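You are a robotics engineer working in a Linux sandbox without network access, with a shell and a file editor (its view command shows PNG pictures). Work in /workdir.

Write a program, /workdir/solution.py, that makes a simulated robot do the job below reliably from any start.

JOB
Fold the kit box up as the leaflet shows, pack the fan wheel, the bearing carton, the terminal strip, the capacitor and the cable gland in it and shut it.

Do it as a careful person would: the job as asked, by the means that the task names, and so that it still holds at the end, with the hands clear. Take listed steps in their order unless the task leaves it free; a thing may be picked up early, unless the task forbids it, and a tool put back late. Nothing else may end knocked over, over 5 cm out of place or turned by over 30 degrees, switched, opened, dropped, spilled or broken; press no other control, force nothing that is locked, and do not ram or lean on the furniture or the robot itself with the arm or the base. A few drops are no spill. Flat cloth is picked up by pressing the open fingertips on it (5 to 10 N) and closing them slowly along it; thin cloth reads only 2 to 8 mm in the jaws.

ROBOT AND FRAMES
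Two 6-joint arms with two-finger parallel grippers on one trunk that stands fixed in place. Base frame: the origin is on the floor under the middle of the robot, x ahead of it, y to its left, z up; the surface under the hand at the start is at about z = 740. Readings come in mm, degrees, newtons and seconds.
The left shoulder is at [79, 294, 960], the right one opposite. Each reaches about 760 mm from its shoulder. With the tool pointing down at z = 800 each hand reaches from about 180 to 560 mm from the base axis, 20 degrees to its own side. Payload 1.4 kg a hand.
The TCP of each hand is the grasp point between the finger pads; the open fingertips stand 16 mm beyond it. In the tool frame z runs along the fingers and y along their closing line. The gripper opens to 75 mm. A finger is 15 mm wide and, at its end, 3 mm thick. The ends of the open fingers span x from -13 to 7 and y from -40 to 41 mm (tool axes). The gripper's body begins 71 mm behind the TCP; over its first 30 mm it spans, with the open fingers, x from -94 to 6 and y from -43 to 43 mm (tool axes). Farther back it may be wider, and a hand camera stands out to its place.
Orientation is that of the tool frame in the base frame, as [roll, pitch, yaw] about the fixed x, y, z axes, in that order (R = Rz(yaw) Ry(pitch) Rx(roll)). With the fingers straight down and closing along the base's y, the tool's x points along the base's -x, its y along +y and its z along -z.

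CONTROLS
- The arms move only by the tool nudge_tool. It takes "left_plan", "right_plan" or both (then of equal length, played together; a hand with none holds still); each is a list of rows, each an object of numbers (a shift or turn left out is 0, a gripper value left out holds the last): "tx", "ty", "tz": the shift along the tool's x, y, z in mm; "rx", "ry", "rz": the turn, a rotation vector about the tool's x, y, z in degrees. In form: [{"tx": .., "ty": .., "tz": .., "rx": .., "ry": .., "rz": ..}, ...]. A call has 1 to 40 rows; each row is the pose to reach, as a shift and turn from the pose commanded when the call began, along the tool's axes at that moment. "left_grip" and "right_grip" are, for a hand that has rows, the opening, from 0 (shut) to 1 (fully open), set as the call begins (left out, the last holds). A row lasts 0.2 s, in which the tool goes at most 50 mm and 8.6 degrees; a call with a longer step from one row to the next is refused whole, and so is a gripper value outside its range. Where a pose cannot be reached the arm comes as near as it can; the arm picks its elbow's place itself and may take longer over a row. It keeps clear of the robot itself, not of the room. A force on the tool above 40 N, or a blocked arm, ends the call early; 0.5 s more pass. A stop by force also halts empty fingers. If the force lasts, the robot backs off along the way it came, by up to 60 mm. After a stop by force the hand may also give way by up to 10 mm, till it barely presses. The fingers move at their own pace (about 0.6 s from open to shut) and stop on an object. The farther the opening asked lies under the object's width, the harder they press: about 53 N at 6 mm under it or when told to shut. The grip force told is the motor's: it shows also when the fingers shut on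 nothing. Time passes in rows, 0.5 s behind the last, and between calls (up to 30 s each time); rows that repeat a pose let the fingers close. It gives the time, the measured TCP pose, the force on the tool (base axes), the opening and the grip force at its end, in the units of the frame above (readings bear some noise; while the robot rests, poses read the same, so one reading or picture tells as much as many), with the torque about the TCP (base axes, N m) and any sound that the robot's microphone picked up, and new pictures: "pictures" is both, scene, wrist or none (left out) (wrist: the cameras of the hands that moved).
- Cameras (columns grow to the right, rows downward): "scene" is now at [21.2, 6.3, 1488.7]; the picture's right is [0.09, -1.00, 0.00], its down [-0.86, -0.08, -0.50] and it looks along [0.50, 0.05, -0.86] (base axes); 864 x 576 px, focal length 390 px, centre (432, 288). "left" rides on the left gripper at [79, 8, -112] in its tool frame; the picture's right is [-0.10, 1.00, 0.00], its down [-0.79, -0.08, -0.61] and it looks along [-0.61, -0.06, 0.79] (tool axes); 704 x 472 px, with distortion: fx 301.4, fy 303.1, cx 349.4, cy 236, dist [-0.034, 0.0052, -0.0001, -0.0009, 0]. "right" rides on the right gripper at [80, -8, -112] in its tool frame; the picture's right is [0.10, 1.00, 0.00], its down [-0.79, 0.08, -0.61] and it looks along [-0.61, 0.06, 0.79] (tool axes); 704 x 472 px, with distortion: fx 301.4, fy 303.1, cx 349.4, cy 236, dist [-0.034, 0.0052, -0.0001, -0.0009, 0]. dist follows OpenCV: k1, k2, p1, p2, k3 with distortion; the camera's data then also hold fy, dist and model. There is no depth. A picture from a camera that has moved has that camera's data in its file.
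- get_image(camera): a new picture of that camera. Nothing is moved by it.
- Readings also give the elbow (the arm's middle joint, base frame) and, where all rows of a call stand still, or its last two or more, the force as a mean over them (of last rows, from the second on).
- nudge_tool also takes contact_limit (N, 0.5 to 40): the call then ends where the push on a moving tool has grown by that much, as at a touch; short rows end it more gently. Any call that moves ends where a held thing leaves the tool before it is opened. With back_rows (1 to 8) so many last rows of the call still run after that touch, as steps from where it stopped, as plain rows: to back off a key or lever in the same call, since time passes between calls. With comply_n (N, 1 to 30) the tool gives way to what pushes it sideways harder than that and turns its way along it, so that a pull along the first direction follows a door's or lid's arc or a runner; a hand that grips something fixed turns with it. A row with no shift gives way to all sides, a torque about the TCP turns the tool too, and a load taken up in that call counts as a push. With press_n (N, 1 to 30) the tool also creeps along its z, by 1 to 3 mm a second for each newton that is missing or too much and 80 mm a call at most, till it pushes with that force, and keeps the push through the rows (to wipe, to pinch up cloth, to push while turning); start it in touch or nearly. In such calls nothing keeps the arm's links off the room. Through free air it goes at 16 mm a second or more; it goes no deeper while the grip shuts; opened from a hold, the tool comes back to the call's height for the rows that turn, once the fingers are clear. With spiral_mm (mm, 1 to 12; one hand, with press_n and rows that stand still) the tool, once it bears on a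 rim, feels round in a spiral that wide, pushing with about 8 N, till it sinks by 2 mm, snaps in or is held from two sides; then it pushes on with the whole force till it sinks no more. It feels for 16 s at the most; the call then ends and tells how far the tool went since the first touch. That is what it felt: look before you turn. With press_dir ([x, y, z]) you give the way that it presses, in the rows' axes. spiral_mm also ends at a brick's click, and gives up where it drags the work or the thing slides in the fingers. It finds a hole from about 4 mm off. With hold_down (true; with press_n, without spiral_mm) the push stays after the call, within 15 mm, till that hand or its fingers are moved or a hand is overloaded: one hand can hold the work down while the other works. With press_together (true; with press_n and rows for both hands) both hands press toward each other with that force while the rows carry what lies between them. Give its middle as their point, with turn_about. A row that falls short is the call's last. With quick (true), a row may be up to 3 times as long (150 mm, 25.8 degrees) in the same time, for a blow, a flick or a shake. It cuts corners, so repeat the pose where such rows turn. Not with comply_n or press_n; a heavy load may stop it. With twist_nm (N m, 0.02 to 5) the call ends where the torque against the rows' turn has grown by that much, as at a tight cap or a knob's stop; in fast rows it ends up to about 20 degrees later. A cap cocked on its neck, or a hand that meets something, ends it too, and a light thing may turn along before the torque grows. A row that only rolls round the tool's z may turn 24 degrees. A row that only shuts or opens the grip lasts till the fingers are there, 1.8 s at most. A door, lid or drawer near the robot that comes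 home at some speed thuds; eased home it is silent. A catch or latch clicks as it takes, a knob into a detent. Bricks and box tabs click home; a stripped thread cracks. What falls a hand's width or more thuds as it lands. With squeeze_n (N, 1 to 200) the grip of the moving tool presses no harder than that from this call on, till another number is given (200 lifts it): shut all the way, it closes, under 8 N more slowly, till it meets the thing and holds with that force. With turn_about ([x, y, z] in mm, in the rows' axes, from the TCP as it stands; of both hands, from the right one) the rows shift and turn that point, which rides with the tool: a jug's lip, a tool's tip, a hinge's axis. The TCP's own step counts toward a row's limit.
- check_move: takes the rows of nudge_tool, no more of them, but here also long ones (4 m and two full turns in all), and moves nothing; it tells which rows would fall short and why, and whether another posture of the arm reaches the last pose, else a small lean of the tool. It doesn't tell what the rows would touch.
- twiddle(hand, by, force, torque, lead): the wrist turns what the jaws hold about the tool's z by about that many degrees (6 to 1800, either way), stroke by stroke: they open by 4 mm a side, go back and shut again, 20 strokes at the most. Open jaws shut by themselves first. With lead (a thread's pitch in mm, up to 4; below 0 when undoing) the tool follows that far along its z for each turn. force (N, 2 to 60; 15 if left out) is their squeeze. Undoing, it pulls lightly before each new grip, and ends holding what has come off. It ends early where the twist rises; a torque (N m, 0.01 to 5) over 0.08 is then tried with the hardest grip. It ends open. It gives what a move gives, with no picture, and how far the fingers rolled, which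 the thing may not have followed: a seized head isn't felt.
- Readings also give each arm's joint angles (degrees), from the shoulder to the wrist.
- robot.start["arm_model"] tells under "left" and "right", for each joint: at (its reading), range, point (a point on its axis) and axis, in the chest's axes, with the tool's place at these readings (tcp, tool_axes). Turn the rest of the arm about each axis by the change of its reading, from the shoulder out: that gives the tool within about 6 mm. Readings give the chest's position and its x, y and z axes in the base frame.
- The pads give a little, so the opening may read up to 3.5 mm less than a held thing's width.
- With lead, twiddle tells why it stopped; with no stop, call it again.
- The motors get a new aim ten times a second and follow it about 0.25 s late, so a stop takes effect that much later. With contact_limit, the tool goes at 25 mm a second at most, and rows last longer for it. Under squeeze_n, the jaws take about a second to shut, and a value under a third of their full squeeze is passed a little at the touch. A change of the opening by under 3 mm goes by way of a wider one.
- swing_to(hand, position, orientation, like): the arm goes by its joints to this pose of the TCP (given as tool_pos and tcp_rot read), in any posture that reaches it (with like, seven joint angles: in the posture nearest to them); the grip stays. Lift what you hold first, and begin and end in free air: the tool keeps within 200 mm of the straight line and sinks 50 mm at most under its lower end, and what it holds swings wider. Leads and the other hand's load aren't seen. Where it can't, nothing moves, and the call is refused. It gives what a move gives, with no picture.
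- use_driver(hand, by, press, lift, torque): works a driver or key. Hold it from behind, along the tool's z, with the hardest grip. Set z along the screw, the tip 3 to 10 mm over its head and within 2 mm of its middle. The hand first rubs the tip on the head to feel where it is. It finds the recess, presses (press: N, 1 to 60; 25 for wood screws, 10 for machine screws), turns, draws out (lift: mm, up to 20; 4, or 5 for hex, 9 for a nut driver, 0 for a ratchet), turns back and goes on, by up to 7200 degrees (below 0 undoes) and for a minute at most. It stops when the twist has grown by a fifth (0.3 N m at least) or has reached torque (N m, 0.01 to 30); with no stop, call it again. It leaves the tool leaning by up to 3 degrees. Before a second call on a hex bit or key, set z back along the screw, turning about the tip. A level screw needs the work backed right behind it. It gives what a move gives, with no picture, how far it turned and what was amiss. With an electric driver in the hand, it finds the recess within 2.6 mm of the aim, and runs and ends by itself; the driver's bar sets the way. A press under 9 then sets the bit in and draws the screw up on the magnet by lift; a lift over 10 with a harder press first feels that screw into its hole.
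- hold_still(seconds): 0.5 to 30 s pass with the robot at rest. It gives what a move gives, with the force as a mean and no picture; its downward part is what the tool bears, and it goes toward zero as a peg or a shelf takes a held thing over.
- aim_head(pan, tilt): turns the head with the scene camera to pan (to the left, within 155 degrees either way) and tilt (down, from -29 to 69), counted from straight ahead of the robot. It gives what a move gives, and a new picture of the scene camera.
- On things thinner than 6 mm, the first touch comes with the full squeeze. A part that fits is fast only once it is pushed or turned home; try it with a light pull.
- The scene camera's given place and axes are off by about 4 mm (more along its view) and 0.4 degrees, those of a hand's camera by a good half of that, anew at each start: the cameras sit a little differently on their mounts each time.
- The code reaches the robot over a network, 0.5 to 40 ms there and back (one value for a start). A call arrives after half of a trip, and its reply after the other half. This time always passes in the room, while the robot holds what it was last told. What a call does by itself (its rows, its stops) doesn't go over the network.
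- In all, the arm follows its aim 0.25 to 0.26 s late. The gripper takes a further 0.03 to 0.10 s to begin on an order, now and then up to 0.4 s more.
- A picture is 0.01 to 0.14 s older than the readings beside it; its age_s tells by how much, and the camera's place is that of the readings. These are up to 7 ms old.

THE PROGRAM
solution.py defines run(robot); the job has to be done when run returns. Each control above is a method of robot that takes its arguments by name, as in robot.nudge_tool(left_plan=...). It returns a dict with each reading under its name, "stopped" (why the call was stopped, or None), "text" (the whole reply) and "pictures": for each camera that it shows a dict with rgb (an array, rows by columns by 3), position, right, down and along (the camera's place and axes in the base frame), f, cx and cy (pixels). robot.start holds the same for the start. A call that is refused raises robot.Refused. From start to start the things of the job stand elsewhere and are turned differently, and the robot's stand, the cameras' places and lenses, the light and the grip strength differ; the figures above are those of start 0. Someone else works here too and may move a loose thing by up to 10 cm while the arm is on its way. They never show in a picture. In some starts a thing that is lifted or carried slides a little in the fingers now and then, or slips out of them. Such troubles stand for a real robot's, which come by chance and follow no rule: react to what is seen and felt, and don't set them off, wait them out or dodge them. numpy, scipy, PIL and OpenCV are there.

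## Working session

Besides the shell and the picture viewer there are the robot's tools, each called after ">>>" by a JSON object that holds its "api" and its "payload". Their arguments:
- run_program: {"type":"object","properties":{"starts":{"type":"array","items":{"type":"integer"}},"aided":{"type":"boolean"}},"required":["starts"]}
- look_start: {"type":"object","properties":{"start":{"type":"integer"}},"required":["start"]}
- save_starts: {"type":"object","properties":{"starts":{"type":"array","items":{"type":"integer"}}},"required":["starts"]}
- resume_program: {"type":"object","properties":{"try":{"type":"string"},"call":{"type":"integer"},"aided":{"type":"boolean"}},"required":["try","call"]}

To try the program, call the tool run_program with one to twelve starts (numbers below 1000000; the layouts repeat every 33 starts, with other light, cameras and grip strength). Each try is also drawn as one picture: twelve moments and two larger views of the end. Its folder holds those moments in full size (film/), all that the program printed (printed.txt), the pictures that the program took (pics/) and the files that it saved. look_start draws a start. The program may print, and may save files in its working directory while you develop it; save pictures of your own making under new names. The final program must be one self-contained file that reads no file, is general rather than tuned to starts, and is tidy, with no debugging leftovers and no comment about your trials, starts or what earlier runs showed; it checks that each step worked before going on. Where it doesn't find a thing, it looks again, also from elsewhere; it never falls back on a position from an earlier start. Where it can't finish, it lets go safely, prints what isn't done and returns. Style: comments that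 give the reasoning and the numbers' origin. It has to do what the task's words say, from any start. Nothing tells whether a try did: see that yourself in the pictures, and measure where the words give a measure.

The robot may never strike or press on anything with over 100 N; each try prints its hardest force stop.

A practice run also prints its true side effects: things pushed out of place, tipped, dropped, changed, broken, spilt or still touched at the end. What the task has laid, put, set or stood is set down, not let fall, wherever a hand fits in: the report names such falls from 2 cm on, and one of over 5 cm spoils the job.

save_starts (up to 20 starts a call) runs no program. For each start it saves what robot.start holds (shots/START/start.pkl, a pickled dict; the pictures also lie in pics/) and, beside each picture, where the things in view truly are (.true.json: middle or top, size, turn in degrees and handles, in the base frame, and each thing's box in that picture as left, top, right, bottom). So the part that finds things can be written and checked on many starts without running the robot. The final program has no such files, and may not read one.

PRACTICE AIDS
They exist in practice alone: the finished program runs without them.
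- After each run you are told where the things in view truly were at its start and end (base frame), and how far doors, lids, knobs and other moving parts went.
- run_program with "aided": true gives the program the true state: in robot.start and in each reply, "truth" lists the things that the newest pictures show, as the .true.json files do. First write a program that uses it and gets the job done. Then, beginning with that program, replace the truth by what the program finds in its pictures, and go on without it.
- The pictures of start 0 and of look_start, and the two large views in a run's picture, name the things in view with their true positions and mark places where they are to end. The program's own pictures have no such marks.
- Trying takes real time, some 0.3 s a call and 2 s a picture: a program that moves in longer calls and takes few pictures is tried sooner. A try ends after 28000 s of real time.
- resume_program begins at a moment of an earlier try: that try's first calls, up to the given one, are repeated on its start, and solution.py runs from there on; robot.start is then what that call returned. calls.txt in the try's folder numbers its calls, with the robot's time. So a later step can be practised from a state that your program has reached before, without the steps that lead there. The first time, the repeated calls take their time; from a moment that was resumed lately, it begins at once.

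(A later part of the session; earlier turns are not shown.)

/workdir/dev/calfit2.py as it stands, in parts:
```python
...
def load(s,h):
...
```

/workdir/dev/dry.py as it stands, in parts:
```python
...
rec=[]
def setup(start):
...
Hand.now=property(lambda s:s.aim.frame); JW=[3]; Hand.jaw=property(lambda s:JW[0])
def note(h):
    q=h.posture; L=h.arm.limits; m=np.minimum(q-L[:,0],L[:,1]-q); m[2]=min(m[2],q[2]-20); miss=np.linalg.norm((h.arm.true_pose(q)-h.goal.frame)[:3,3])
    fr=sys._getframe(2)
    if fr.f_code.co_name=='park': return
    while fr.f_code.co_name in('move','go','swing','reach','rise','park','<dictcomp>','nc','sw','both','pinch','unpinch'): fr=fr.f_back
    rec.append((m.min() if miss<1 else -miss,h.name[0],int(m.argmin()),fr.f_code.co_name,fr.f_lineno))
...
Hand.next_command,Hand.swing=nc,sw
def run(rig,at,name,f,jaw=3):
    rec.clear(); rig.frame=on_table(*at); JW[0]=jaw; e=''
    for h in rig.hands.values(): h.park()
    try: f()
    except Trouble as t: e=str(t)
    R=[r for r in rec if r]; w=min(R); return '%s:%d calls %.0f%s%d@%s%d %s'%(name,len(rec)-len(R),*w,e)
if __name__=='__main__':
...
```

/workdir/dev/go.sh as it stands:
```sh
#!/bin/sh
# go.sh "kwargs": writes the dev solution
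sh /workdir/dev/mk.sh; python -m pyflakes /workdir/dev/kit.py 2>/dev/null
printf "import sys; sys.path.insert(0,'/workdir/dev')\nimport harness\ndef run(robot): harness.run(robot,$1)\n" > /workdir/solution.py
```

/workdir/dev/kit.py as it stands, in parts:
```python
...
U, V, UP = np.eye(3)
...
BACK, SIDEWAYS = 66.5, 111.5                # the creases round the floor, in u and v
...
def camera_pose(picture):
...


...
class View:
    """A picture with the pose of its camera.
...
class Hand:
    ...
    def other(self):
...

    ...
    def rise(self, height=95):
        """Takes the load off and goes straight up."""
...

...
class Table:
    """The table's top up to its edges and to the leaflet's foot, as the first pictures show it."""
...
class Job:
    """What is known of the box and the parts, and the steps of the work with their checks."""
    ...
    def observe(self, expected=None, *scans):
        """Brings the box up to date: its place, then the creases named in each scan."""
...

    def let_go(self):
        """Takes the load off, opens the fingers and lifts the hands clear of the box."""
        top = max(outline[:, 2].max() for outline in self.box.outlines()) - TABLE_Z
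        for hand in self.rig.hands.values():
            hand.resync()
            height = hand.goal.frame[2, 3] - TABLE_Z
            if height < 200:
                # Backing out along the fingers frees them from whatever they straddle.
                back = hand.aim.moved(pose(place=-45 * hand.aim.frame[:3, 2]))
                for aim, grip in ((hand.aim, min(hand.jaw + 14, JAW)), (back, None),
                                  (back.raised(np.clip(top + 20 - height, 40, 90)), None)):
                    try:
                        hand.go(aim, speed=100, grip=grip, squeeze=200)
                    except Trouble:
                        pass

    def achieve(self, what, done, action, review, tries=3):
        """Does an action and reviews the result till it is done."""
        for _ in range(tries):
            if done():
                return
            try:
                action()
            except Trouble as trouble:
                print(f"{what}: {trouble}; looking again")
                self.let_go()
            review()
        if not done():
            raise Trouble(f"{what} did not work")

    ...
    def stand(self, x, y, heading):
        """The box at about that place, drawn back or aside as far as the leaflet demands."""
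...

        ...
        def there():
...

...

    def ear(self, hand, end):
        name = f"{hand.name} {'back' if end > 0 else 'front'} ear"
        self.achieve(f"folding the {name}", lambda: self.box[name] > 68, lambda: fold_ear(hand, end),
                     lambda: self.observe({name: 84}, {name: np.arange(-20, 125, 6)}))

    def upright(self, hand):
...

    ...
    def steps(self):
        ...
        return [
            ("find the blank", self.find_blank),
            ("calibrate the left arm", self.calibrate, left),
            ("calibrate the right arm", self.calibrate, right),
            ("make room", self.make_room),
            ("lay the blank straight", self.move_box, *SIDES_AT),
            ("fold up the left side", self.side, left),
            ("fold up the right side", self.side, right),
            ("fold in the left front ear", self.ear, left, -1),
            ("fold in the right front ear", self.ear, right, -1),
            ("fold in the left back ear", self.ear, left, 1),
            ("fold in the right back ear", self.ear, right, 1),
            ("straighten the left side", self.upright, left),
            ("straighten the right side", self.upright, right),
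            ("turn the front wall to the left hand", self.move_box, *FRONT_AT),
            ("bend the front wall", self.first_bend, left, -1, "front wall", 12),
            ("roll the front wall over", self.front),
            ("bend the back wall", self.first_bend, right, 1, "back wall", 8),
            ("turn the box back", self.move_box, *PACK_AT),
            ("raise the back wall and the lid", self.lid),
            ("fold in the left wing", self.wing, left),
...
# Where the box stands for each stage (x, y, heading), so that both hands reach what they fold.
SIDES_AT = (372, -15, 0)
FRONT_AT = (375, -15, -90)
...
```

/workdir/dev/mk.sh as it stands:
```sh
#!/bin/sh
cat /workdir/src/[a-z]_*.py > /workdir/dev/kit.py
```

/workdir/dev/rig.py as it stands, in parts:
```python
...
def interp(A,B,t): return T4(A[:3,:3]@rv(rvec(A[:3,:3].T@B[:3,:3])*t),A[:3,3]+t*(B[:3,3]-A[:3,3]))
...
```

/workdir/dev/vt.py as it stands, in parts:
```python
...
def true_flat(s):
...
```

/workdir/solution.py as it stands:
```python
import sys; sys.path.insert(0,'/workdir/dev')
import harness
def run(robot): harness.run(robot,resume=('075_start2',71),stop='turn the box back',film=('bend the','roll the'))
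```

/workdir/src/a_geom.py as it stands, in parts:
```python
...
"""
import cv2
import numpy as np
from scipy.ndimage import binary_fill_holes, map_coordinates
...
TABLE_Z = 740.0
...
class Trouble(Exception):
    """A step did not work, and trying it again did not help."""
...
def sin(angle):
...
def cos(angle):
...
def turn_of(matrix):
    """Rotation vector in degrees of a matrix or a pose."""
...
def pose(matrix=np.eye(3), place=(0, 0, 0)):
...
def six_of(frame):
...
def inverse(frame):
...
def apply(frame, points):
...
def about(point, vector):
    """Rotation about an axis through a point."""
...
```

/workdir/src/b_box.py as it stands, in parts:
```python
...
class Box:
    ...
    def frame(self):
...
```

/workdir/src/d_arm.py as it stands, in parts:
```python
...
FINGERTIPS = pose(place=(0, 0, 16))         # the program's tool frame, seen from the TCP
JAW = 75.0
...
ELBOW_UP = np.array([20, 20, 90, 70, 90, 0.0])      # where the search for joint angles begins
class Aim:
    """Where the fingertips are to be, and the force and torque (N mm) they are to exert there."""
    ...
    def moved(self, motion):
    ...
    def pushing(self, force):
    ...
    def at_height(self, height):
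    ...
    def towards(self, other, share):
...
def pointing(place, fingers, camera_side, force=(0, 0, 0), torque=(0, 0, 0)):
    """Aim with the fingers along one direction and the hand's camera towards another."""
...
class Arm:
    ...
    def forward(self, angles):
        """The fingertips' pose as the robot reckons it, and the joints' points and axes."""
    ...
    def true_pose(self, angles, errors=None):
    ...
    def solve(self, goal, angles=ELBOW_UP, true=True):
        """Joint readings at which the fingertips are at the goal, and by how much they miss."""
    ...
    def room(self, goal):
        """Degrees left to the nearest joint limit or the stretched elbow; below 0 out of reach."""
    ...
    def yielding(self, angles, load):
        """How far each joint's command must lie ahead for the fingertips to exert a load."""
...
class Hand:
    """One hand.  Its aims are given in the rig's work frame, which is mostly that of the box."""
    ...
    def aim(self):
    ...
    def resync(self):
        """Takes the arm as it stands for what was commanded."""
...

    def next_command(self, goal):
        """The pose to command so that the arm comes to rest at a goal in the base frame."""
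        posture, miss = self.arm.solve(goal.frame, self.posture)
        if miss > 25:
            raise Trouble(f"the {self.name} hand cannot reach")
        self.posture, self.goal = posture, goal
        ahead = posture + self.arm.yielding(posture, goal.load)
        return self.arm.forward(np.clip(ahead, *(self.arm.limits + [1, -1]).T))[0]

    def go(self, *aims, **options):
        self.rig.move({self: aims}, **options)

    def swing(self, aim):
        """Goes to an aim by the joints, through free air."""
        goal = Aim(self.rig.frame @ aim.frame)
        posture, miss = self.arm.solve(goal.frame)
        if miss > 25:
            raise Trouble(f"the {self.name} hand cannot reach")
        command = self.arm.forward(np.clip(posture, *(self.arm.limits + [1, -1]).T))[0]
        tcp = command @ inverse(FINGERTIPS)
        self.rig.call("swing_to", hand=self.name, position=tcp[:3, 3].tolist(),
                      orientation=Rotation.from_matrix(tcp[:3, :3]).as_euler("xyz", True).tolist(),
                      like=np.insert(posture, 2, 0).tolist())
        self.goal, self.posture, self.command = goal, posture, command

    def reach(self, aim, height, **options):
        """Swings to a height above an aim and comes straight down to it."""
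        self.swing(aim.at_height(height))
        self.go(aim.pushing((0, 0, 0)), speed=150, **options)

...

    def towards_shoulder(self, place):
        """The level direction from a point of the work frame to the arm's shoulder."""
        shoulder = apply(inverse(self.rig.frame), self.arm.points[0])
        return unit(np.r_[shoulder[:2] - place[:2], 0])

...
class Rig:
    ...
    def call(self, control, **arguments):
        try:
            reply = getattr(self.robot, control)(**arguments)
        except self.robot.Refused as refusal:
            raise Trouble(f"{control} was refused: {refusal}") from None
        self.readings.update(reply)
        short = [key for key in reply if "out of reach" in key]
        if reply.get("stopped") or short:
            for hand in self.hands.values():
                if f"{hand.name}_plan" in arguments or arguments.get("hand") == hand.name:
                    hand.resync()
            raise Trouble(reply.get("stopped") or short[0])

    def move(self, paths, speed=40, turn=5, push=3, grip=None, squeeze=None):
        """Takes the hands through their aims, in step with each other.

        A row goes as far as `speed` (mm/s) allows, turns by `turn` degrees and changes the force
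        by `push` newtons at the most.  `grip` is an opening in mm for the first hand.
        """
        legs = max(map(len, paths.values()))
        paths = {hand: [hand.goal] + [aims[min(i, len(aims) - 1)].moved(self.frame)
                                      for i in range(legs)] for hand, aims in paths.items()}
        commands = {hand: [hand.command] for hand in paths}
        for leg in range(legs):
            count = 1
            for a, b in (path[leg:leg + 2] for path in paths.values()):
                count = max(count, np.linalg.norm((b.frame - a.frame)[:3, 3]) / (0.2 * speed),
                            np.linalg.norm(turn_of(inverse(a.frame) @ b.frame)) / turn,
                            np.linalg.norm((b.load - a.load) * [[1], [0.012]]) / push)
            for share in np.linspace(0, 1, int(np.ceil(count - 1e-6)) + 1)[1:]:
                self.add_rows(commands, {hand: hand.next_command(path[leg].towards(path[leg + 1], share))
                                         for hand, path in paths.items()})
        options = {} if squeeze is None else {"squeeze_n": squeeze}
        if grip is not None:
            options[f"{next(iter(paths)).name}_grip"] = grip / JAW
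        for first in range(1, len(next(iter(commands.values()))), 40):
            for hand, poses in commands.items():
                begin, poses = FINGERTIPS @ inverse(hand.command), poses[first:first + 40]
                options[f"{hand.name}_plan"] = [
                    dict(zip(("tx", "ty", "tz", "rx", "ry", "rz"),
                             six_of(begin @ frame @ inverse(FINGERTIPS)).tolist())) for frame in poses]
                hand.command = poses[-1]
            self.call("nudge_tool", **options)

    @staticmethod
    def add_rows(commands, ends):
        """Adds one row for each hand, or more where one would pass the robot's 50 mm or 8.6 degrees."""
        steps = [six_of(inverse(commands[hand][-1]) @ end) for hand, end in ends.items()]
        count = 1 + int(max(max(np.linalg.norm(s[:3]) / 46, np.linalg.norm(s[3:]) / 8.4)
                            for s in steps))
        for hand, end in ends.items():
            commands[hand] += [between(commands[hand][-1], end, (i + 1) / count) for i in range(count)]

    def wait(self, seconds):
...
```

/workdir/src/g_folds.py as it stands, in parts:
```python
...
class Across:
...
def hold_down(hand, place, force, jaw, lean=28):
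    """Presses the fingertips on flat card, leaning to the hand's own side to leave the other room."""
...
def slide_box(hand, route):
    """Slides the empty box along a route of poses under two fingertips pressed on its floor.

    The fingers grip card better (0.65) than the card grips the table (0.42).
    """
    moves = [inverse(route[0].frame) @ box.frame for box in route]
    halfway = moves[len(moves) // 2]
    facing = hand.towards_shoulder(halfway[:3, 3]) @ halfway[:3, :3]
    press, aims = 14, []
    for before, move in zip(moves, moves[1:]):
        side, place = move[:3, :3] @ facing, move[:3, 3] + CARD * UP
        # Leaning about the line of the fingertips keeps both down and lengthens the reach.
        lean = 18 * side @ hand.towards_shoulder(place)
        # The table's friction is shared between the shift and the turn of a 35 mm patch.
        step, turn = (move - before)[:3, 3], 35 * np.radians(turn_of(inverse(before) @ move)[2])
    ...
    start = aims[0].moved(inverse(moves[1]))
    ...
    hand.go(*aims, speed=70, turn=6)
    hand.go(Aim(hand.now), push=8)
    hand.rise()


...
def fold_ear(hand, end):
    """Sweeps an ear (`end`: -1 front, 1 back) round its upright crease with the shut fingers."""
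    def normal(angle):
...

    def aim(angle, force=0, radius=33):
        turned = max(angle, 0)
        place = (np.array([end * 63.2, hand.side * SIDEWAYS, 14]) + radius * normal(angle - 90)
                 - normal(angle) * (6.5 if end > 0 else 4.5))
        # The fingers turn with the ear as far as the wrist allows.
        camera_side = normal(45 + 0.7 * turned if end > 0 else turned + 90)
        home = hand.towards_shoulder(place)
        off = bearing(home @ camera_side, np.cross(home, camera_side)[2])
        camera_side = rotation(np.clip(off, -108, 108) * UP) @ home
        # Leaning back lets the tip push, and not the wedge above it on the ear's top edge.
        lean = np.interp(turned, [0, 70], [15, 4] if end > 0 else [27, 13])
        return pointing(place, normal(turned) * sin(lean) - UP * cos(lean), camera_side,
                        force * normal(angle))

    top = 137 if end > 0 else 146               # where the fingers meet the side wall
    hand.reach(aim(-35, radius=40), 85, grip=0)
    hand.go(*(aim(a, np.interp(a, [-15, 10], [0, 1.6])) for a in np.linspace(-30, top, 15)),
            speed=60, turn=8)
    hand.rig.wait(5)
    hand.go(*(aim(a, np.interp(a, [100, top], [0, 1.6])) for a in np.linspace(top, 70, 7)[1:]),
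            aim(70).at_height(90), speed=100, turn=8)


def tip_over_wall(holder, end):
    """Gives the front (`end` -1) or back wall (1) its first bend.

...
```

View /workdir/runs/076_start2/film.png

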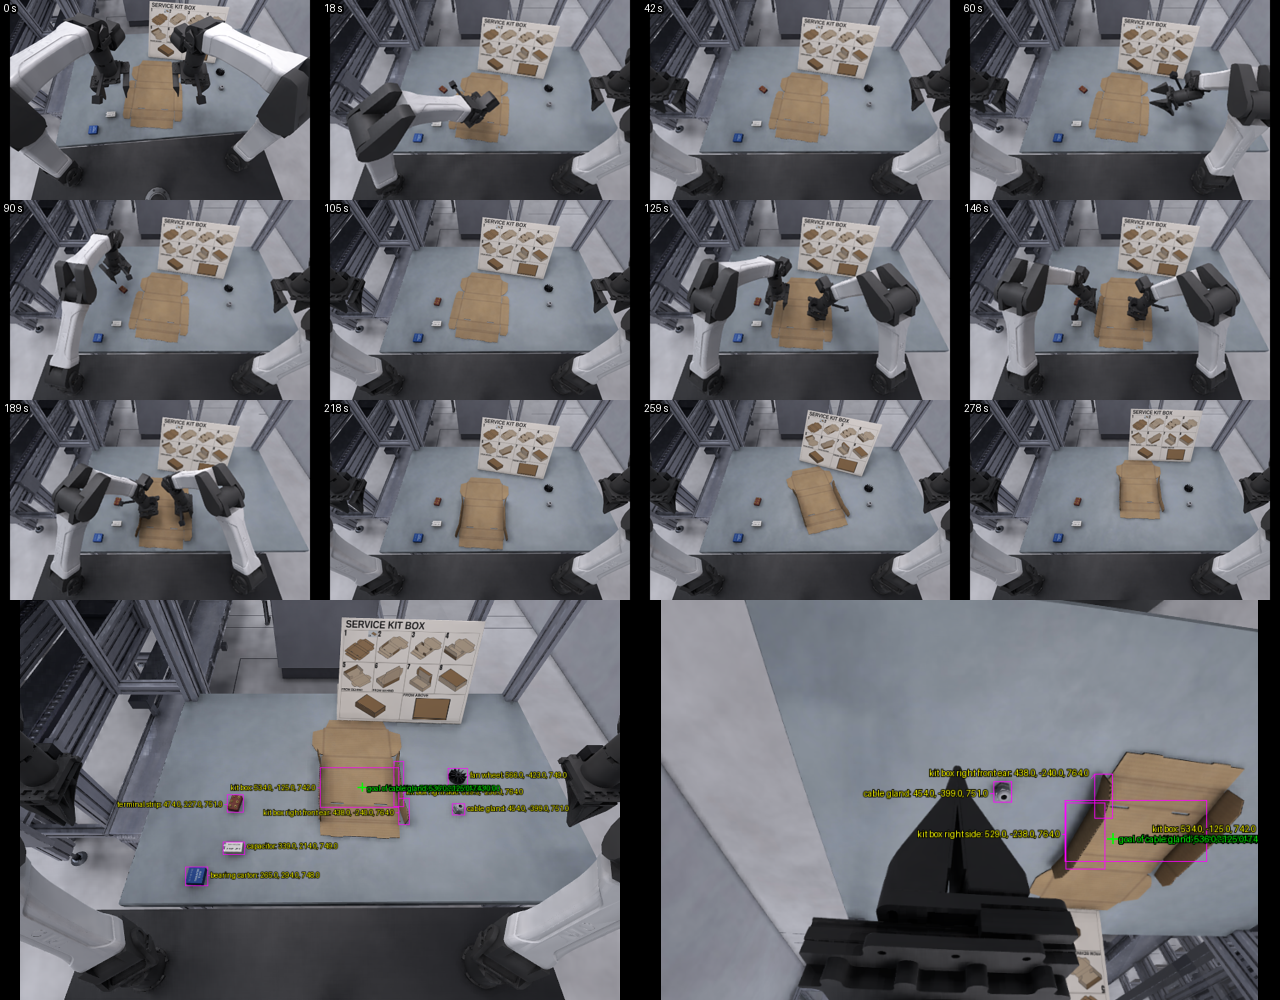

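```bash
cd /workdir; grep -n -A22 "^def ear" dev/steps_f.py dev/s2.py dev/s3.py | cut -c1-250; cut -c1-170 runs/076_start2/log.txt | awk '($1>81 && $1<105)'
```

```text
dev/steps_f.py:28:def ear(g,h,e,top=140,t=5):
dev/steps_f.py-29-    sg=SG[h]
dev/steps_f.py-30-    def P(a,f=0,z=22,r=32):
dev/steps_f.py-31-        d=np.array([e*cosd(a),-sg*sind(a),0]); lean=20; p=np.array([e*63.2,sg*111.5,z])+r*d
dev/steps_f.py-32-        b=max(a,10); x=yawclip(g,h,p,[-e*cosd(b),sg*sind(b)])
dev/steps_f.py-33-        return tip(p,frame(-x*sind(lean)-[0,0,cosd(lean)],x)),f*np.array([-e*sind(a+10),-sg*cosd(a+10),0])
dev/steps_f.py-34-    def go(*pts,**k): fmove(g,**{h:list(pts)},**k)
dev/steps_f.py-35-    g.swing(h,P(-60,0,85)[0]); go(P(-60),speed=120,**{h+'_grip':0})
dev/steps_f.py-36-    go(*[P(a,np.interp(a,[-30,10],[0,2.3])) for a in np.linspace(-60,top,20)[1:]],speed=60,pics='scene'); fshow(g,'over',h); g.wait(t)
dev/steps_f.py-37-    go(*[P(a,np.interp(a,[100,top],[0,2.3])) for a in np.linspace(top,55,9)[1:]],P(55,0,85),speed=80); g.look('ear')
dev/steps_f.py-38-def upright(g,h,t=5):
dev/steps_f.py-39-    sg=SG[h]
dev/steps_f.py-40-    def W(v,z,fh=0): return (tip([0,sg*v,z],FA(sg,10)),(0,-sg*fh,0))
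dev/steps_f.py-41-    g.swing(h,W(140,85)[0]); fmove(g,**{h:[W(140,32)]},speed=150); fmove(g,**{h:[W(115,32,1),W(114,32,4)]},pics='scene'); fshow(g,'upright',h); g.wait(t)
dev/steps_f.py-42-    fmove(g,**{h:[W(140,32),W(140,85)]},speed=120); g.look('upright')
dev/steps_f.py-43-def front(g,h='right'):
dev/steps_f.py-44-    sg=SG[h]; o=OTHER[h]; V=sg*30
dev/steps_f.py-45-    def W(u,z,t,fh=0,fz=0,v=V): return tip([u,v,z],FB(sg,22,-t)),(fh,0,fz)
dev/steps_f.py-46-    def go(*pts,**k): fmove(g,**{h:list(pts)},**k)
dev/steps_f.py-47-    g.swing(h,W(-178,90,0)[0]); H0=fhold(g,o,15,-sg*35,F=(-4,0,-22))
dev/steps_f.py-48-    for t,top in ((0,18),(12,60)):
dev/steps_f.py-49-        go(W(-175,12,t),speed=150,**{h+'_grip':0}); go(W(-172,1,t,0,-2),W(-165,1,t,3,-2),W(-164,1,t,8.5,-5),speed=25); fshow(g,'pre',h)
dev/steps_f.py-50-        go(W(-164,6,t,8.5,1),W(-164,18,t,8.5,1),speed=25,pics='scene'); fshow(g,'lift',h)
--
dev/s2.py:58:def ear(g,h,e,t=5):
dev/s2.py-59-    top=146 if e<0 else 137
dev/s2.py-60-    sg=SG[h]
dev/s2.py-61-    def P(a,f=0,z=14,r=33):
dev/s2.py-62-        d=np.array([e*cosd(a),-sg*sind(a),0]); N=lambda a:np.array([-e*sind(a),-sg*cosd(a),0]); b=max(a,0); n=N(b)
dev/s2.py-63-        p=np.array([e*63.2,sg*111.5,z])+r*d-N(a)*(6.5 if e>0 else 4.5)
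dev/s2.py-64-        x=N(45+b*.7) if e>0 else yawclip(g,h,p,[-e*cosd(b),sg*sind(b)],108)
dev/s2.py-65-        lean=np.interp(b,[0,70],[15,4] if e>0 else [27,13])
dev/s2.py-66-        return tip(p,frame(n*sind(lean)-UP*cosd(lean),x)),f*N(a)
dev/s2.py-67-    def go(*pts,**k): fmove(g,**{h:list(pts)},**k)
dev/s2.py-68-    g.swing(h,P(-35,0,85,40)[0]); go(P(-35,r=40),speed=120,**{h+'_grip':0})
dev/s2.py-69-    go(*[P(a,np.interp(a,[-15,10],[0,1.6])) for a in np.linspace(-30,top,15)],speed=60,dr=8,pics='scene'); fshow(g,'ear',h); g.wait(t)
dev/s2.py-70-    go(*[P(a,np.interp(a,[100,top],[0,1.6])) for a in np.linspace(top,70,7)[1:]],P(70,0,85),speed=100,dr=8)
dev/s2.py-71-def upright(g,h,t=2):
dev/s2.py-72-    K=Hinge(g,h,(0,SG[h]*111.5),(0,SG[h]))
dev/s2.py-73-    g.swing(h,K.C(30,85,-10)[0]); K.go(K.C(30,32,-10),K.C(6,32,-10,-.5),K.C(0,32,-10,-1.5),speed=80); g.wait(t)
dev/s2.py-74-    K.go(K.C(30,32,-10),K.C(30,85,-10),speed=120); g.look('upright')
dev/s2.py-75-def slide(g,h,x,y,th,u=0,v=0,N=14):
dev/s2.py-76-    sg=SG[h]; R=FB(sg,10); g.swing(h,tip([u,v,90],R)); T=fhold(g,h,u,v,R,F=(0,0,-N),grip=1)
dev/s2.py-77-    M0=np.linalg.inv(g.B)@g.meas(h); D=np.linalg.inv(g.B)@T4(rv([0,0,th]),[x,y,740]); T2=D@T
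dev/s2.py-78-    d=unit((T2-T)[:3,3]); fmove(g,**{h:[(T,.4*N*d-N*UP),(T2,.45*N*d-N*UP)]},speed=60,pics='scene'); fshow(g,'slide',h)
dev/s2.py-79-    T3=np.linalg.inv(g.B)@g.meas(h); fmove(g,**{h:[(T3,Z),(shifted(T3,[0,0,80]),Z)]},speed=100); g.look('slid')
dev/s2.py-80-def drag(g,h,x,y,th):
82 swing fold_side:1116
83 swing hold_down:1055
84 nudge hold_down:1055 |r aim[15 -70 12] got[17. -68.3 16.5] rot[0 0 0] F[-1 0 -1] jaw51.8
85 nudge hold_down:1056 |r aim[15 -70 3] got[9.8 -71.4 3.2] rot[-1 0 0] F[2 3 -20] jaw51.9
86 nudge start_side:1095 |l aim[0 126 17] got[1. 124. 19.9] rot[0 -1 0] F[-1 0 0] jaw74.8
87 nudge start_side:1096 |l aim[0 118 5] got[1.4 115.5 4.8] rot[-1 0 0] F[1 -5 -1] jaw74.8
88 nudge start_side:1100 |l aim[0 115 2] got[0.4 115.4 -2.1] rot[0 0 0] F[-1 -3 -22] jaw74.8
89 nudge start_side:1102 |l aim[0 115 1] got[0.2 115.2 -2.2] rot[0 0 0] F[-2 -5 -22] jaw74.6
90 nudge start_side:1103 |l aim[0 115 3] got[0.3 115.5 -1. ] rot[-1 0 0] F[-1 -7 -25] jaw74.3
91 nudge start_side:1105 |l aim[0 111 14] got[0.2 118. 9.9] rot[1 0 0] F[1 -11 -9] jaw56.4
92 hold_ start_side:1107
93 nudge start_side:1108 |l aim[0 111 14] got[-2.3 141.2 19.2] rot[6 1 -1] F[0 -3 -5] jaw74.6
94 nudge start_side:1109 |l aim[0 160 35] got[0.4 160.8 33.7] rot[0 0 0] F[-1 1 -1] jaw75.1
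95 nudge fold_side:1121 |l aim[0 166 12] got[1.5 166.1 14.1] rot[0 0 0] F[0 0 -1] jaw0.0
96 nudge fold_side:1123 |l aim[0 162 1] got[-0.5 165.4 -0.3] rot[1 0 0] F[1 0 -4] jaw0.0
97 nudge fold_side:1124 |l aim[0 134 26] got[-0.3 132.7 31.5] rot[-1 0 0] F[1 -6 -1] jaw0.0
98 nudge fold_side:1132 |l aim[0 88 16] got[-1. 80.8 22.6] rot[-2 1 0] F[0 -5 -12] jaw0.0
99 hold_ fold_side:1134
100 nudge fold_side:1135 |l aim[0 135 90] got[-1.1 136.4 87.2] rot[0 1 0] F[0 1 1] jaw0.0
101 nudge fold_side:1137 |r aim[15 -70 3] got[15.3 -69.3 7.4] rot[0 0 0] F[-1 0 0] jaw51.9
102 nudge fold_side:1137 |r aim[15 -70 95] got[14. -70.7 92. ] rot[0 0 0] F[0 0 1] jaw51.9
103 swing observe:1454
104 swing observe:1454
```

```bash
cd /workdir; python - <<'EOF'
p='/workdir/src/j_job.py'; s=open(p).read()
old=s[s.index("    def ear(self"):s.index("    def upright(")]
new='''    def ears(self, hand):
        names = {-1: f"{hand.name} front ear", 1: f"{hand.name} back ear"}

        def unfolded():
            return [end for end, name in names.items() if self.box[name] < 68]

        self.achieve(f"folding the {hand.name} ears", lambda: not unfolded(),
                     lambda: fold_ears(hand, unfolded()),
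                     lambda: self.observe(dict.fromkeys(names.values(), 84),
                                          *({name: np.arange(-20, 125, 6)} for name in names.values())))

'''
s=s.replace(old,new)
old=s[s.index('            ("fold in the left front ear"'):s.index('            ("straighten the left side"')]
s=s.replace(old,'''            ("fold in the left ears", self.ears, left),
            ("fold in the right ears", self.ears, right),
''')
open(p,'w').write(s)
p='/workdir/src/g_folds.py'; s=open(p).read()
s=s.replace('''def tip_over_wall(''','''def fold_ears(hand, ends):
    hold_down(hand.other, (0, -66 * hand.side), -18 * UP, 40)
    for end in ends:
        fold_ear(hand, end)
    hand.other.rise()


def tip_over_wall(''')
open(p,'w').write(s)
EOF
sh dev/go.sh "resume=('076_start2',129),stop='turn the box back',film=('bend the','roll the')"
```

```text
(no output)
```

>>> {"api": "resume_program", "payload": {"try": "076_start2", "call": 129, "aided": true}}

```text
start 2: the program ran to its end; ended at 320 s after 64 calls; force stops 0; side effects: none; picture: runs/077_start2/film.png
truly, at the start (base frame, mm): kit box middle [417.0, -13.0, 741.0], turned -98.0 degrees; fan wheel middle [566.0, -423.0, 749.0], turned -169.0 degrees; kit box inside top [418.0, -13.0, 743.0], turned -98.0 degrees; bearing carton middle [265.0, 294.0, 748.0], turned 178.0 degrees; terminal strip middle [558.0, 206.0, 751.0], turned -131.0 degrees; capacitor middle [339.0, 214.0, 749.0], turned 88.0 degrees; cable gland middle [454.0, -399.0, 751.0], turned 80.0 degrees; kit box right front ear middle [307.0, -133.0, 741.0], turned to -0.0 degrees (shut 90.0, open 0.0); kit box left front ear middle [344.0, 132.0, 741.0], turned to -0.0 degrees (shut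 90.0, open 0.0); kit box right side middle [398.0, -146.0, 741.0], turned to 0.0 degrees (shut 90.0, open 0.0); kit box front wall middle [328.0, -1.0, 741.0], turned to -0.0 degrees (shut 90.0, open 0.0); kit box wall top middle [303.0, 3.0, 741.0], turned to -0.0 degrees (shut 90.0, open 0.0); kit box inner wall middle [277.0, 6.0, 741.0], turned to -0.0 degrees (shut 90.0, open 0.0); kit box left side middle [435.0, 120.0, 741.0], turned to 0.0 degrees (shut 90.0, open 0.0); kit box right back ear middle [486.0, -158.0, 741.0], turned to 0.0 degrees (shut 90.0, open 0.0); kit box left back ear middle [523.0, 108.0, 741.0], turned to 0.0 degrees (shut 90.0, open 0.0)
truly, at the end (base frame, mm): kit box middle [335.0, 34.0, 742.0], turned -92.0 degrees; fan wheel middle [566.0, -423.0, 749.0], turned -169.0 degrees; kit box inside top [337.0, 34.0, 743.0], turned -92.0 degrees; bearing carton middle [265.0, 294.0, 748.0], turned 178.0 degrees; terminal strip middle [474.0, 227.0, 751.0], turned 170.0 degrees; capacitor middle [339.0, 214.0, 749.0], turned 88.0 degrees; cable gland middle [454.0, -399.0, 751.0], turned 80.0 degrees; kit box left side middle [339.0, 150.0, 764.0], turned to 77.1 degrees (shut 90.0, open 0.0); kit box left front ear middle [271.0, 125.0, 770.0], turned to 83.2 degrees (shut 90.0, open 0.0); kit box left back ear middle [401.0, 123.0, 769.0], turned to 90.9 degrees (shut 90.0, open 0.0)
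truly, parts that move: kit box right front ear turns from 90 (shut) to 0 (open) degrees: -0 at the start, -27.9 to -0 on the way, -12.7 at the end; kit box left front ear turns from 90 (shut) to 0 (open) degrees: -0 at the start, -27.9 to 146.6 on the way, 83.2 at the end; kit box right side turns from 90 (shut) to 0 (open) degrees: 0 at the start, 0 to 146.5 on the way, 85.9 at the end; kit box front wall turns from 90 (shut) to 0 (open) degrees: -0 at the start, -0 to 0.2 on the way, 0 at the end; kit box wall top turns from 90 (shut) to 0 (open) degrees: -0 at the start, -0 to -0 on the way, 0 at the end; kit box inner wall turns from 90 (shut) to 0 (open) degrees: -0 at the start, -0 to -0 on the way, 0 at the end; kit box left side turns from 90 (shut) to 0 (open) degrees: 0 at the start, 0 to 146.5 on the way, 77.1 at the end; kit box right back ear turns from 90 (shut) to 0 (open) degrees: 0 at the start, -27.9 to 0.3 on the way, -12.7 at the end
folding the left ears: the left hand cannot reach; looking again
folding the right ears: right hand out of reach, approached as far as the arm can; looking again
folding the right ears: right hand out of reach, approached as far as the arm can; looking again
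folding the right ears: right hand out of reach, approached as far as the arm can; looking again
FAILED fold in the right ears @151 call 193 Trouble('folding the right ears did not work')
end (340,45,-2) ls=79 lfe=80 lbe=93 rs=86 rfe=-14 rbe=-14
```

```bash
cd /workdir; cut -c1-200 runs/077_start2/log.txt | head -48; python -c "
import sys; sys.path.insert(0,'dev'); from dry import *
rig=setup(2); print(rig.left.arm.limits.T, rig.right.arm.limits.T)
for at in ((372,-15,0),(383,-15,-4),(360,0,0),(350,0,0),(340,45,0)):
  print(at,[run(rig,at,h.name+str(e),lambda:fold_ear(h,e)) for h in (rig.left,rig.right) for e in (-1,1)])
"
```

```text
130 get_i
== 130 fold in the left ears
131 swing hold_down:1055
132 nudge hold_down:1055 |r aim[0 -66 12] got[0.6 -66.1 13.3] rot[0 0 0] F[0 0 -1] jaw40.0
133 nudge hold_down:1056 |r aim[0 -66 3] got[-1.9 -70.7 3.6] rot[-1 1 0] F[1 0 -20] jaw39.7
134 swing fold_ear:1169
135 nudge fold_ear:1169 |l aim[-93 138 14] got[-92.2 138.3 17.3] rot[0 0 0] F[-1 0 -1] jaw0.1
136 nudge fold_ear:1170 |l aim[-38 89 14] got[-37.3 92.8 16.9] rot[1 0 0] F[-1 1 0] jaw0.1
137 hold_ fold_ear:1172
138 nudge fold_ear:1173 |l aim[-79 82 90] got[-77.7 84.4 88.7] rot[0 0 0] F[0 1 -1] jaw0.1
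139 swing fold_ear:1169
140 nudge fold_ear:1169 |l aim[92 140 14] got[94. 140.6 16.9] rot[0 -1 0] F[-2 0 0] jaw0.1
141 nudge fold_ear:1170 |l aim[43 84 14] got[35.7 89.6 11.5] rot[1 2 0] F[-1 1 0] jaw0.1
142 hold_ fold_ear:1172
143 nudge let_go:1514 |l aim[35 90 11] got[35.5 90.2 11.2] rot[0 0 0] F[-2 1 0] jaw13.9
144 nudge let_go:1514 |l aim[39 87 56] got[35.8 88.6 55.1] rot[1 1 0] F[-1 1 0] jaw13.9
145 nudge let_go:1514 |l aim[39 87 111] got[37.9 86.4 114. ] rot[0 0 0] F[-1 0 0] jaw13.9
146 nudge let_go:1514 |r aim[-2 -70 3] got[-6. -70.3 3.5] rot[0 1 0] F[3 1 -20] jaw53.5
147 nudge let_go:1514 |r aim[-2 -91 43] got[-26.9 -110.8 8.3] rot[-6 6 -1] F[-1 -1 -1] jaw53.6
148 nudge let_go:1514 |r aim[-2 -91 107] got[-35.3 -114.3 66.8] rot[-8 8 -1] F[0 1 0] jaw53.6
149 swing observe:1461
150 swing observe:1461
151 get_i
  OBS (375,-37,-4) ls=80 lfe=82 lbe=93 rs=86 ag0.83  ERR x+6 y+11 h+1 rfe+13 rbe+13
   took 21 calls 72s cpu 2s
== 151 fold in the right ears
152 swing hold_down:1055
153 nudge hold_down:1055 |l aim[0 66 12] got[2.2 66.5 15.6] rot[0 0 0] F[1 0 -1] jaw40.2
154 nudge hold_down:1056 |l aim[0 66 3] got[-6.1 69.3 2.1] rot[1 1 0] F[2 0 -19] jaw40.0
155 swing fold_ear:1169
156 nudge fold_ear:1169 |r aim[-93 -138 14] got[-94.2 -139.7 53.1] rot[0 2 -5] F[-1 0 -1] jaw0.0 right hand out of reach, approached as far as the arm can: row 2 (row 2: the arm would meet the robot's
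157 nudge let_go:1514 |l aim[-5 70 2] got[-9.4 70.2 2.5] rot[0 1 0] F[2 -1 -21] jaw53.8
158 nudge let_go:1514 |l aim[-5 91 42] got[-24.6 104.7 7.3] rot[4 5 0] F[-2 2 -2] jaw54.1
159 nudge let_go:1514 |l aim[-5 91 111] got[-37.4 114.7 60.7] rot[9 9 1] F[0 0 0] jaw54.1
160 nudge let_go:1514 |r aim[-95 -139 53] got[-95.9 -140.3 51.2] rot[0 1 0] F[0 0 0] jaw13.9
161 nudge let_go:1514 |r aim[-95 -160 93] got[-102.2 -165.2 87.7] rot[-1 3 -5] F[0 0 1] jaw13.9
162 nudge let_go:1514 |r aim[-95 -160 133] got[-100.2 -165.4 128.1] rot[-1 3 -5] F[0 -1 1] jaw13.9
163 swing observe:1461
164 swing observe:1461
165 get_i
  OBS (362,-4,-3) ls=80 lfe=82 lbe=93 rs=86 rfe=-14 rbe=-14 ag0.94  ERR x+5 y+10 h+1
166 swing hold_down:1055
167 nudge hold_down:1055 |l aim[0 66 12] got[3.7 63.3 15.2] rot[0 0 0] F[-1 0 -1] jaw40.0
168 nudge hold_down:1056 |l aim[0 66 3] got[-2.5 69.4 2.3] rot[1 1 0] F[1 0 -18] jaw40.0
169 swing fold_ear:1169
170 nudge fold_ear:1169 |r aim[-93 -138 14] got[-92.9 -138.2 53.9] rot[0 1 -2] F[0 -1 0] jaw0.2 right hand out of reach, approached as far as the arm can: row 2 (row 2: the arm would meet the robot's 
171 nudge let_go:1514 |l aim[-2 69 2] got[-4.9 69.8 2.6] rot[0 0 0] F[1 0 -19] jaw54.0
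172 nudge let_go:1514 |l aim[-2 90 42] got[-28.9 108.4 8.5] rot[6 6 0] F[-2 1 0] jaw53.9
[[-148.  -88.    2.  -88.    2. -118.]
 [ 173.  118.  175.   88.  178.  118.]] [[-148.  -88.    2.  -88.    2. -118.]
 [ 173.  118.  175.   88.  178.  118.]]
(372, -15, 0) ['left-1:7 calls 3l5@fold_ear1169 ', 'left1:6 calls 7l3@fold_ear1173 ', 'right-1:6 calls 1r5@fold_ear1169 ', 'right1:6 calls 12r3@fold_ear1173 ']
(383, -15, -4) ['left-1:6 calls 1l5@fold_ear1169 ', 'left1:5 calls -10l2@fold_ear1173 the left hand cannot reach', 'right-1:6 calls 3r5@fold_ear1169 ', 'right1:6 calls 12r3@fold_ear1173 ']
(360, 0, 0) ['left-1:6 calls 2l5@fold_ear1169 ', 'left1:6 calls 14l3@fold_ear1173 ', 'right-1:6 calls 2r5@fold_ear1169 ', 'right1:6 calls 14r3@fold_ear1173 ']
(350, 0, 0) ['left-1:6 calls 2l5@fold_ear1169 ', 'left1:6 calls 16l3@fold_ear1173 ', 'right-1:6 calls 2r5@fold_ear1169 ', 'right1:6 calls 16r3@fold_ear1173 ']
(340, 45, 0) ['left-1:6 calls -2l5@fold_ear1169 ', 'left1:6 calls 22l3@fold_ear1173 ', 'right-1:6 calls 6r5@fold_ear1169 ', 'right1:6 calls 13r3@fold_ear1173 ']
```

```bash
cd /workdir; grep -m1 "out of reach" runs/077_start2/log.txt | cut -c150-; for d in runs/072* runs/073* runs/076* runs/077*; do echo $d $(ls -lt --time-style=+%T $d/p*.pkl $d/*.pkl $d/solution.py 2>/dev/null| awk '{print $6}' | sed -n '1p;$p') $(ls -l --time-style=+%T $d/film.png | awk '{print $6}') $(wc -l < $d/calls.txt); done; ls -la runs/077_start2/states runs/076_start2/states | head -20; grep -n "^15[56]" runs/077_start2/calls.txt | cut -c1-400
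```

```text
m can: row 2 (row 2: the arm would meet the robot's body; short by 15.0 mm and 0.0 degrees)
runs/072_start13 21:23:39 21:19:50 00:00:00 129
runs/072_start2 21:24:04 21:20:26 00:00:00 129
runs/072_start24 21:23:33 21:19:50 00:00:00 129
runs/072_start29 21:23:33 21:19:50 00:00:00 129
runs/072_start8 21:23:39 21:19:50 00:00:00 129
runs/073_start13 21:43:13 21:39:41 00:00:00 80
runs/073_start6 21:43:20 21:39:41 00:00:00 80
runs/073_start8 21:43:24 21:39:41 00:00:00 80
runs/076_start2 22:18:28 22:11:23 00:00:00 151
runs/077_start2 22:29:53 22:24:04 00:00:00 193
155:155 273.1 s swing_to
156:156 274.1 s nudge_toolls: cannot access 'runs/077_start2/states': No such file or directory
ls: cannot access 'runs/076_start2/states': No such file or directory
```

```bash
cd /workdir; for d in runs/076_start2 runs/077_start2; do ls -lt --time-style=+%T $d | awk '{print $6,$7}' | tr '\n' ' '; echo; done; ls -l --time-style=+%T solution.py
```

```text
  22:18:45 film 22:18:29 log.txt 22:18:29 printed.txt 22:18:28 p151_scene.pkl 22:18:27 pics 22:17:52 p143_scene.pkl 22:17:15 p136_scene.pkl 22:16:44 job129.pkl 22:16:43 p129_scene.pkl 22:15:14 job105.pkl 22:15:12 p105_scene.pkl 22:13:51 job81.pkl 22:13:50 p081_scene.pkl 22:13:27 p072_scene.pkl 22:13:25 job71.pkl 22:11:23 solution.py 00:00:00 calls.txt 00:00:00 film.png 
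  22:30:11 film 22:29:55 log.txt 22:29:55 printed.txt 22:29:53 p193_scene.pkl 22:29:53 pics 22:29:24 p179_scene.pkl 22:28:59 p165_scene.pkl 22:28:31 job151.pkl 22:28:30 p151_scene.pkl 22:27:19 p130_scene.pkl 22:27:17 job129.pkl 22:24:04 solution.py 00:00:00 calls.txt 00:00:00 film.png 
-rw-r--r-- 1 agent agent 176 22:23:49 solution.py
```

```bash
cd /workdir; python - <<'EOF'
p='/workdir/src/g_folds.py'; s=open(p).read()
old=s[s.index("    def aim(angle, force=0, radius=33):"):s.index("def fold_ears(")]
new='''    def aim(angle, force=0, radius=33):
        turned = max(angle, 0)
        # The fingers turn with the ear as far as the wrist and the robot's own body allow.
        camera_side = normal(45 + 0.7 * turned if end > 0 else max(turned, 90) + 90)
        stand_off = 6.5 if end > 0 else 4.5 + 10 * max(cos(turned), 0)      # the finger's width
        place = (np.array([end * 63.2, hand.side * SIDEWAYS, 14]) + radius * normal(angle - 90)
                 - stand_off * normal(angle))
        # Leaning back lets the tip push, and not the wedge above it on the ear's top edge.
        lean = np.interp(turned, [0, 70], [15, 4] if end > 0 else [29, 13])
        return pointing(place, normal(turned) * sin(lean) - UP * cos(lean), camera_side,
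                        force * normal(angle))

    top = 137 if end > 0 else 146               # where the fingers meet the side wall
    hand.reach(aim(-38, radius=38), 80, grip=0)
    hand.go(*(aim(a, np.interp(a, [-15, 10], [0, 1.6])) for a in np.linspace(-30, top, 15)),
            speed=60, turn=8)
    hand.rig.wait(5)
    hand.go(*(aim(a, np.interp(a, [100, top], [0, 1.6])) for a in np.linspace(top, 70, 7)[1:]),
            hand.eased(aim(70).at_height(80)), speed=100, turn=8)


'''
s=s.replace(old,new)
s=s.replace('''    hand.go(Aim(hand.now), push=8)
    hand.rise()''','''    hand.rise(start=hand.now)''')
open(p,'w').write(s)

p='/workdir/src/d_arm.py'; s=open(p).read()
old=s[s.index("    def reach(self"):s.index("    def towards_shoulder")]
new='''    def eased(self, aim):
        """An aim in free air, leaning towards the shoulder as far as the arm's reach demands."""
        place = aim.frame[:3, 3]
        for lean in range(0, 25, 4):
            leaning = aim.moved(about(place, lean * np.cross(UP, self.towards_shoulder(place))))
            if self.arm.room(self.rig.frame @ leaning.frame) > 2:
                return leaning
        return aim

    def reach(self, aim, height, **options):
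        """Swings to a height above an aim and comes straight down to it."""
        self.swing(self.eased(aim.at_height(height)))
        self.go(aim.pushing((0, 0, 0)), speed=150, **options)

    def rise(self, height=95, start=None):
        """Takes the load off and goes straight up."""
        start = Aim(self.aim.frame if start is None else start)
        self.go(start, speed=60, push=8)
        self.go(self.eased(start.at_height(height)), speed=150)

'''
s=s.replace(old,new)
old=s[s.index("    def next_command"):s.index("    def go(self")]
new='''    def command_for(self, goal, posture):
        """The posture at a goal in the base frame, and the pose to command so as to rest there."""
        posture, miss = self.arm.solve(goal.frame, posture)
        if miss > 25:
            raise Trouble(f"the {self.name} hand cannot reach")
        ahead = posture + self.arm.yielding(posture, goal.load)
        return posture, self.arm.forward(np.clip(ahead, *(self.arm.limits + [1, -1]).T))[0]

'''
s=s.replace(old,new)
s=s.replace('''        posture, miss = self.arm.solve(goal.frame)
        if miss > 25:
            raise Trouble(f"the {self.name} hand cannot reach")
        command = self.arm.forward(np.clip(posture, *(self.arm.limits + [1, -1]).T))[0]
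''','''        posture, command = self.command_for(goal, ELBOW_UP)
''')
old=s[s.index("        commands = {hand: [hand.command] for hand in paths}"):s.index("    @staticmethod\n    def add_rows")]
new='''        commands = {hand: [hand.command] for hand in paths}
        postures, ends = {hand: hand.posture for hand in paths}, {}
        for leg in range(legs):
            count = 1
            for a, b in (path[leg:leg + 2] for path in paths.values()):
                count = max(count, np.linalg.norm((b.frame - a.frame)[:3, 3]) / (0.2 * speed),
                            np.linalg.norm(turn_of(inverse(a.frame) @ b.frame)) / turn,
                            np.linalg.norm((b.load - a.load) * [[1], [0.012]]) / push)
            for share in np.linspace(0, 1, int(np.ceil(count - 1e-6)) + 1)[1:]:
                for hand, path in paths.items():
                    postures[hand], ends[hand] = hand.command_for(
                        path[leg].towards(path[leg + 1], share), postures[hand])
                self.add_rows(commands, ends)
        options = {} if squeeze is None else {"squeeze_n": squeeze}
        if grip is not None:
            options[f"{next(iter(paths)).name}_grip"] = grip / JAW
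        for first in range(1, len(next(iter(commands.values()))), 40):
            for hand, poses in commands.items():
                begin, poses = FINGERTIPS @ inverse(hand.command), poses[first:first + 40]
                options[f"{hand.name}_plan"] = [
                    dict(zip(("tx", "ty", "tz", "rx", "ry", "rz"),
                             six_of(begin @ frame @ inverse(FINGERTIPS)).tolist())) for frame in poses]
                hand.command, hand.posture, hand.goal = poses[-1], postures[hand], paths[hand][-1]
            self.call("nudge_tool", **options)

'''
s=s.replace(old,new)
s=s.replace('''            raise Trouble(f"{control} was refused: {refusal}") from None
        self.readings.update(reply)
        short = [key for key in reply if "out of reach" in key]
        if reply.get("stopped") or short:
            for hand in self.hands.values():
                if f"{hand.name}_plan" in arguments or arguments.get("hand") == hand.name:
                    hand.resync()
            raise Trouble(reply.get("stopped") or short[0])
''','''            reply = {"stopped": f"{control} was refused: {refusal}"}
        self.readings.update(reply)
        reason = reply.get("stopped") or next((key for key in reply if "out of reach" in key), None)
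        if reason:
            for hand in self.hands.values():
                if f"{hand.name}_plan" in arguments or arguments.get("hand") == hand.name:
                    hand.resync()
            raise Trouble(reason)
''')
open(p,'w').write(s)

p='/workdir/src/j_job.py'; s=open(p).read()
old=s[s.index("    def let_go(self):"):s.index("    def achieve(")]
new='''    def let_go(self):
        """Takes the load off, opens the fingers and lifts the hands clear of the box."""
        low = [hand for hand in self.rig.hands.values()
               if (self.rig.frame @ hand.now)[2, 3] < TABLE_Z + 200]
        for hand in low:
            with suppress(Trouble):
                hand.swing(Aim(hand.now))
            with suppress(Trouble):
                hand.go(hand.aim, grip=min(hand.jaw + 14, JAW), squeeze=200)
        for hand in low:
            # Backing out along the fingers frees them from whatever they straddle.
            for shift in (-45 * hand.aim.frame[:3, 2], 55 * UP):
                with suppress(Trouble):
                    hand.go(hand.eased(hand.aim.moved(pose(place=shift))), speed=100)

'''
s=s.replace(old,new)
s=s.replace("SIDES_AT = (372, -15, 0)","SIDES_AT = (375, -5, 0)")
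open(p,'w').write(s)
p='/workdir/src/a_geom.py'; s=open(p).read()
s=s.replace('import cv2\n','from contextlib import suppress\n\nimport cv2\n')
open(p,'w').write(s)

p='/workdir/dev/dry.py'; s=open(p).read()
old=s[s.index("def note(h):"):s.index("def run(")]
new='''def note(h,goal,q):
    L=h.arm.limits; m=np.minimum(q-L[:,0],L[:,1]-q); m[2]=min(m[2],q[2]-20); miss=np.linalg.norm((h.arm.true_pose(q)-goal.frame)[:3,3])
    fr=sys._getframe(2)
    while fr.f_code.co_name in('move','go','swing','reach','rise','<dictcomp>','nc','sw','both','pinch','unpinch'): fr=fr.f_back
    if fr.f_code.co_name=='park': return
    P=apply(goal.frame,[[x,y,z] for x in (-94,6) for y in (-43,43) for z in (-87,-117,-150)]+[[100,y,z] for y in(-25,25) for z in(-108,-150)]); low=P[P[:,2]<862]
    rec.append((m.min() if miss<1 else -miss,h.name[0],int(m.argmin()),fr.f_code.co_name,fr.f_lineno,low[:,0].min() if len(low) else 999))
NC=Hand.command_for
def nc(s,g,q): r=NC(s,g,q); note(s,g,r[0]); return r
Hand.command_for=nc
'''
s=s.replace(old,new).replace("'%s:%d calls %.0f%s%d@%s%d %s'%(name,len(rec)-len(R),*w,e)","'%s:%dc %.0f%s%d@%s%d x%.0f %s'%(name,len(rec)-len(R),*w[:5],min(r[5] for r in R),e)")
open(p,'w').write(s)
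EOF
sh dev/go.sh "film=('bend the','roll the','raise the','wing','the flap','shut the')"; python dev/dry.py 2;  python -c "
import sys; sys.path.insert(0,'dev'); from dry import *
rig=setup(2)
for at in ((375,-5,0),(390,-15,-5),(390,10,5),(350,0,0),(360,-50,8)):
  print(at,[run(rig,at,h.name+str(e),lambda:fold_ear(h,e)) for h in (rig.left,rig.right) for e in (-1,1)])
"
cat > dev/st.py <<'EOF'
import sys,pickle; sys.path.insert(0,'/workdir/dev')
from vt import *
for s in range(33):
    st=pickle.load(open(f'/workdir/shots/{s}/start.pkl','rb')); b=true_flat(s); p=st['pictures']['scene']; v=View(p,camera_pose(p))
    j=Job.__new__(Job); j.box=b; j.table=Table(v,b); a=j.stand(*SIDES_AT)
    print(s,'(%.0f,%.0f,%.0f)'%(b['x'],b['y'],b['heading']),end='; ')
EOF
python dev/st.py
```

```text
2 [ 60. 300. 919.] [  60. -300.  919.]
   tipF:16c 19r3@tip_over_wall1215 x220 
   roll:21c 26l3@roll_front1260 x275 
   tipB:15c 13l3@tip_over_wall1215 x220 
   carry:8c 33r3@carry_box1372 x211 
   raise:18c 12r3@raise_lid1332 x282 
   wingL:17c 12l5@fold_wing1348 x277 
   wingR:17c 10r5@fold_wing1348 x277 
   flap:17c 24r3@fold_flap1360 x277 
   carry:7c 36r3@carry_box1379 x211 
   shut:16c 16r4@lower_lid1398 x275 
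(375, -5, 0) ['left-1:7c 28l2@fold_ear1178 x212 ', 'left1:6c 10l3@fold_ear1181 x385 ', 'right-1:6c 27r2@fold_ear1178 x212 ', 'right1:6c 12r3@fold_ear1181 x385 ']
(390, -15, -5) ['left-1:6c 34l2@fold_ear1178 x231 ', 'left1:5c -12l2@fold_ear1181 x405 the left hand cannot reach', 'right-1:6c 28r2@fold_ear1178 x215 ', 'right1:6c 13r3@fold_ear1181 x395 ']
(390, 10, 5) ['left-1:6c 28l2@fold_ear1178 x215 ', 'left1:6c 12l3@fold_ear1181 x395 ', 'right-1:6c 34r2@fold_ear1178 x231 ', 'right1:5c -11r2@fold_ear1181 x405 the right hand cannot reach']
(350, 0, 0) ['left-1:6c 23l2@fold_ear1178 x187 ', 'left1:6c 18l3@fold_ear1181 x360 ', 'right-1:6c 23r2@fold_ear1178 x187 ', 'right1:6c 18r3@fold_ear1181 x360 ']
(360, -50, 8) ['left-1:6c 29l2@fold_ear1177 x178 ', 'left1:6c 15l3@fold_ear1181 x362 ', 'right-1:6c 22r2@fold_ear1178 x204 ', 'right1:6c 16r3@fold_ear1181 x378 ']
0 (486,-15,175); 1 (454,-58,28); 2 (417,-13,-8); 3 (462,6,1); 4 (446,-68,5); 5 (424,21,-25); 6 (496,-68,-154); 7 (449,-110,-34); 8 (370,-112,19); 9 (514,-116,-166); 10 (359,-109,-27); 11 (427,-129,-7); 12 (377,65,-17); 13 (341,-155,7); 14 (474,-85,-10); 15 (354,-167,-11); 16 (389,-42,32); 17 (372,-127,7); 18 (392,-36,125); 19 (356,-145,-11); 20 (376,-138,173); 21 (324,-2,9); 22 (357,-150,-10); 23 (440,-118,-21); 24 (432,-49,-12); 25 (362,-146,-18); 26 (466,-18,16); 27 (392,-26,-25); 28 (442,11,45); 29 (472,4,23); 30 (371,-79,-20); 31 (321,-114,9); 32 (448,-5,4); 
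```

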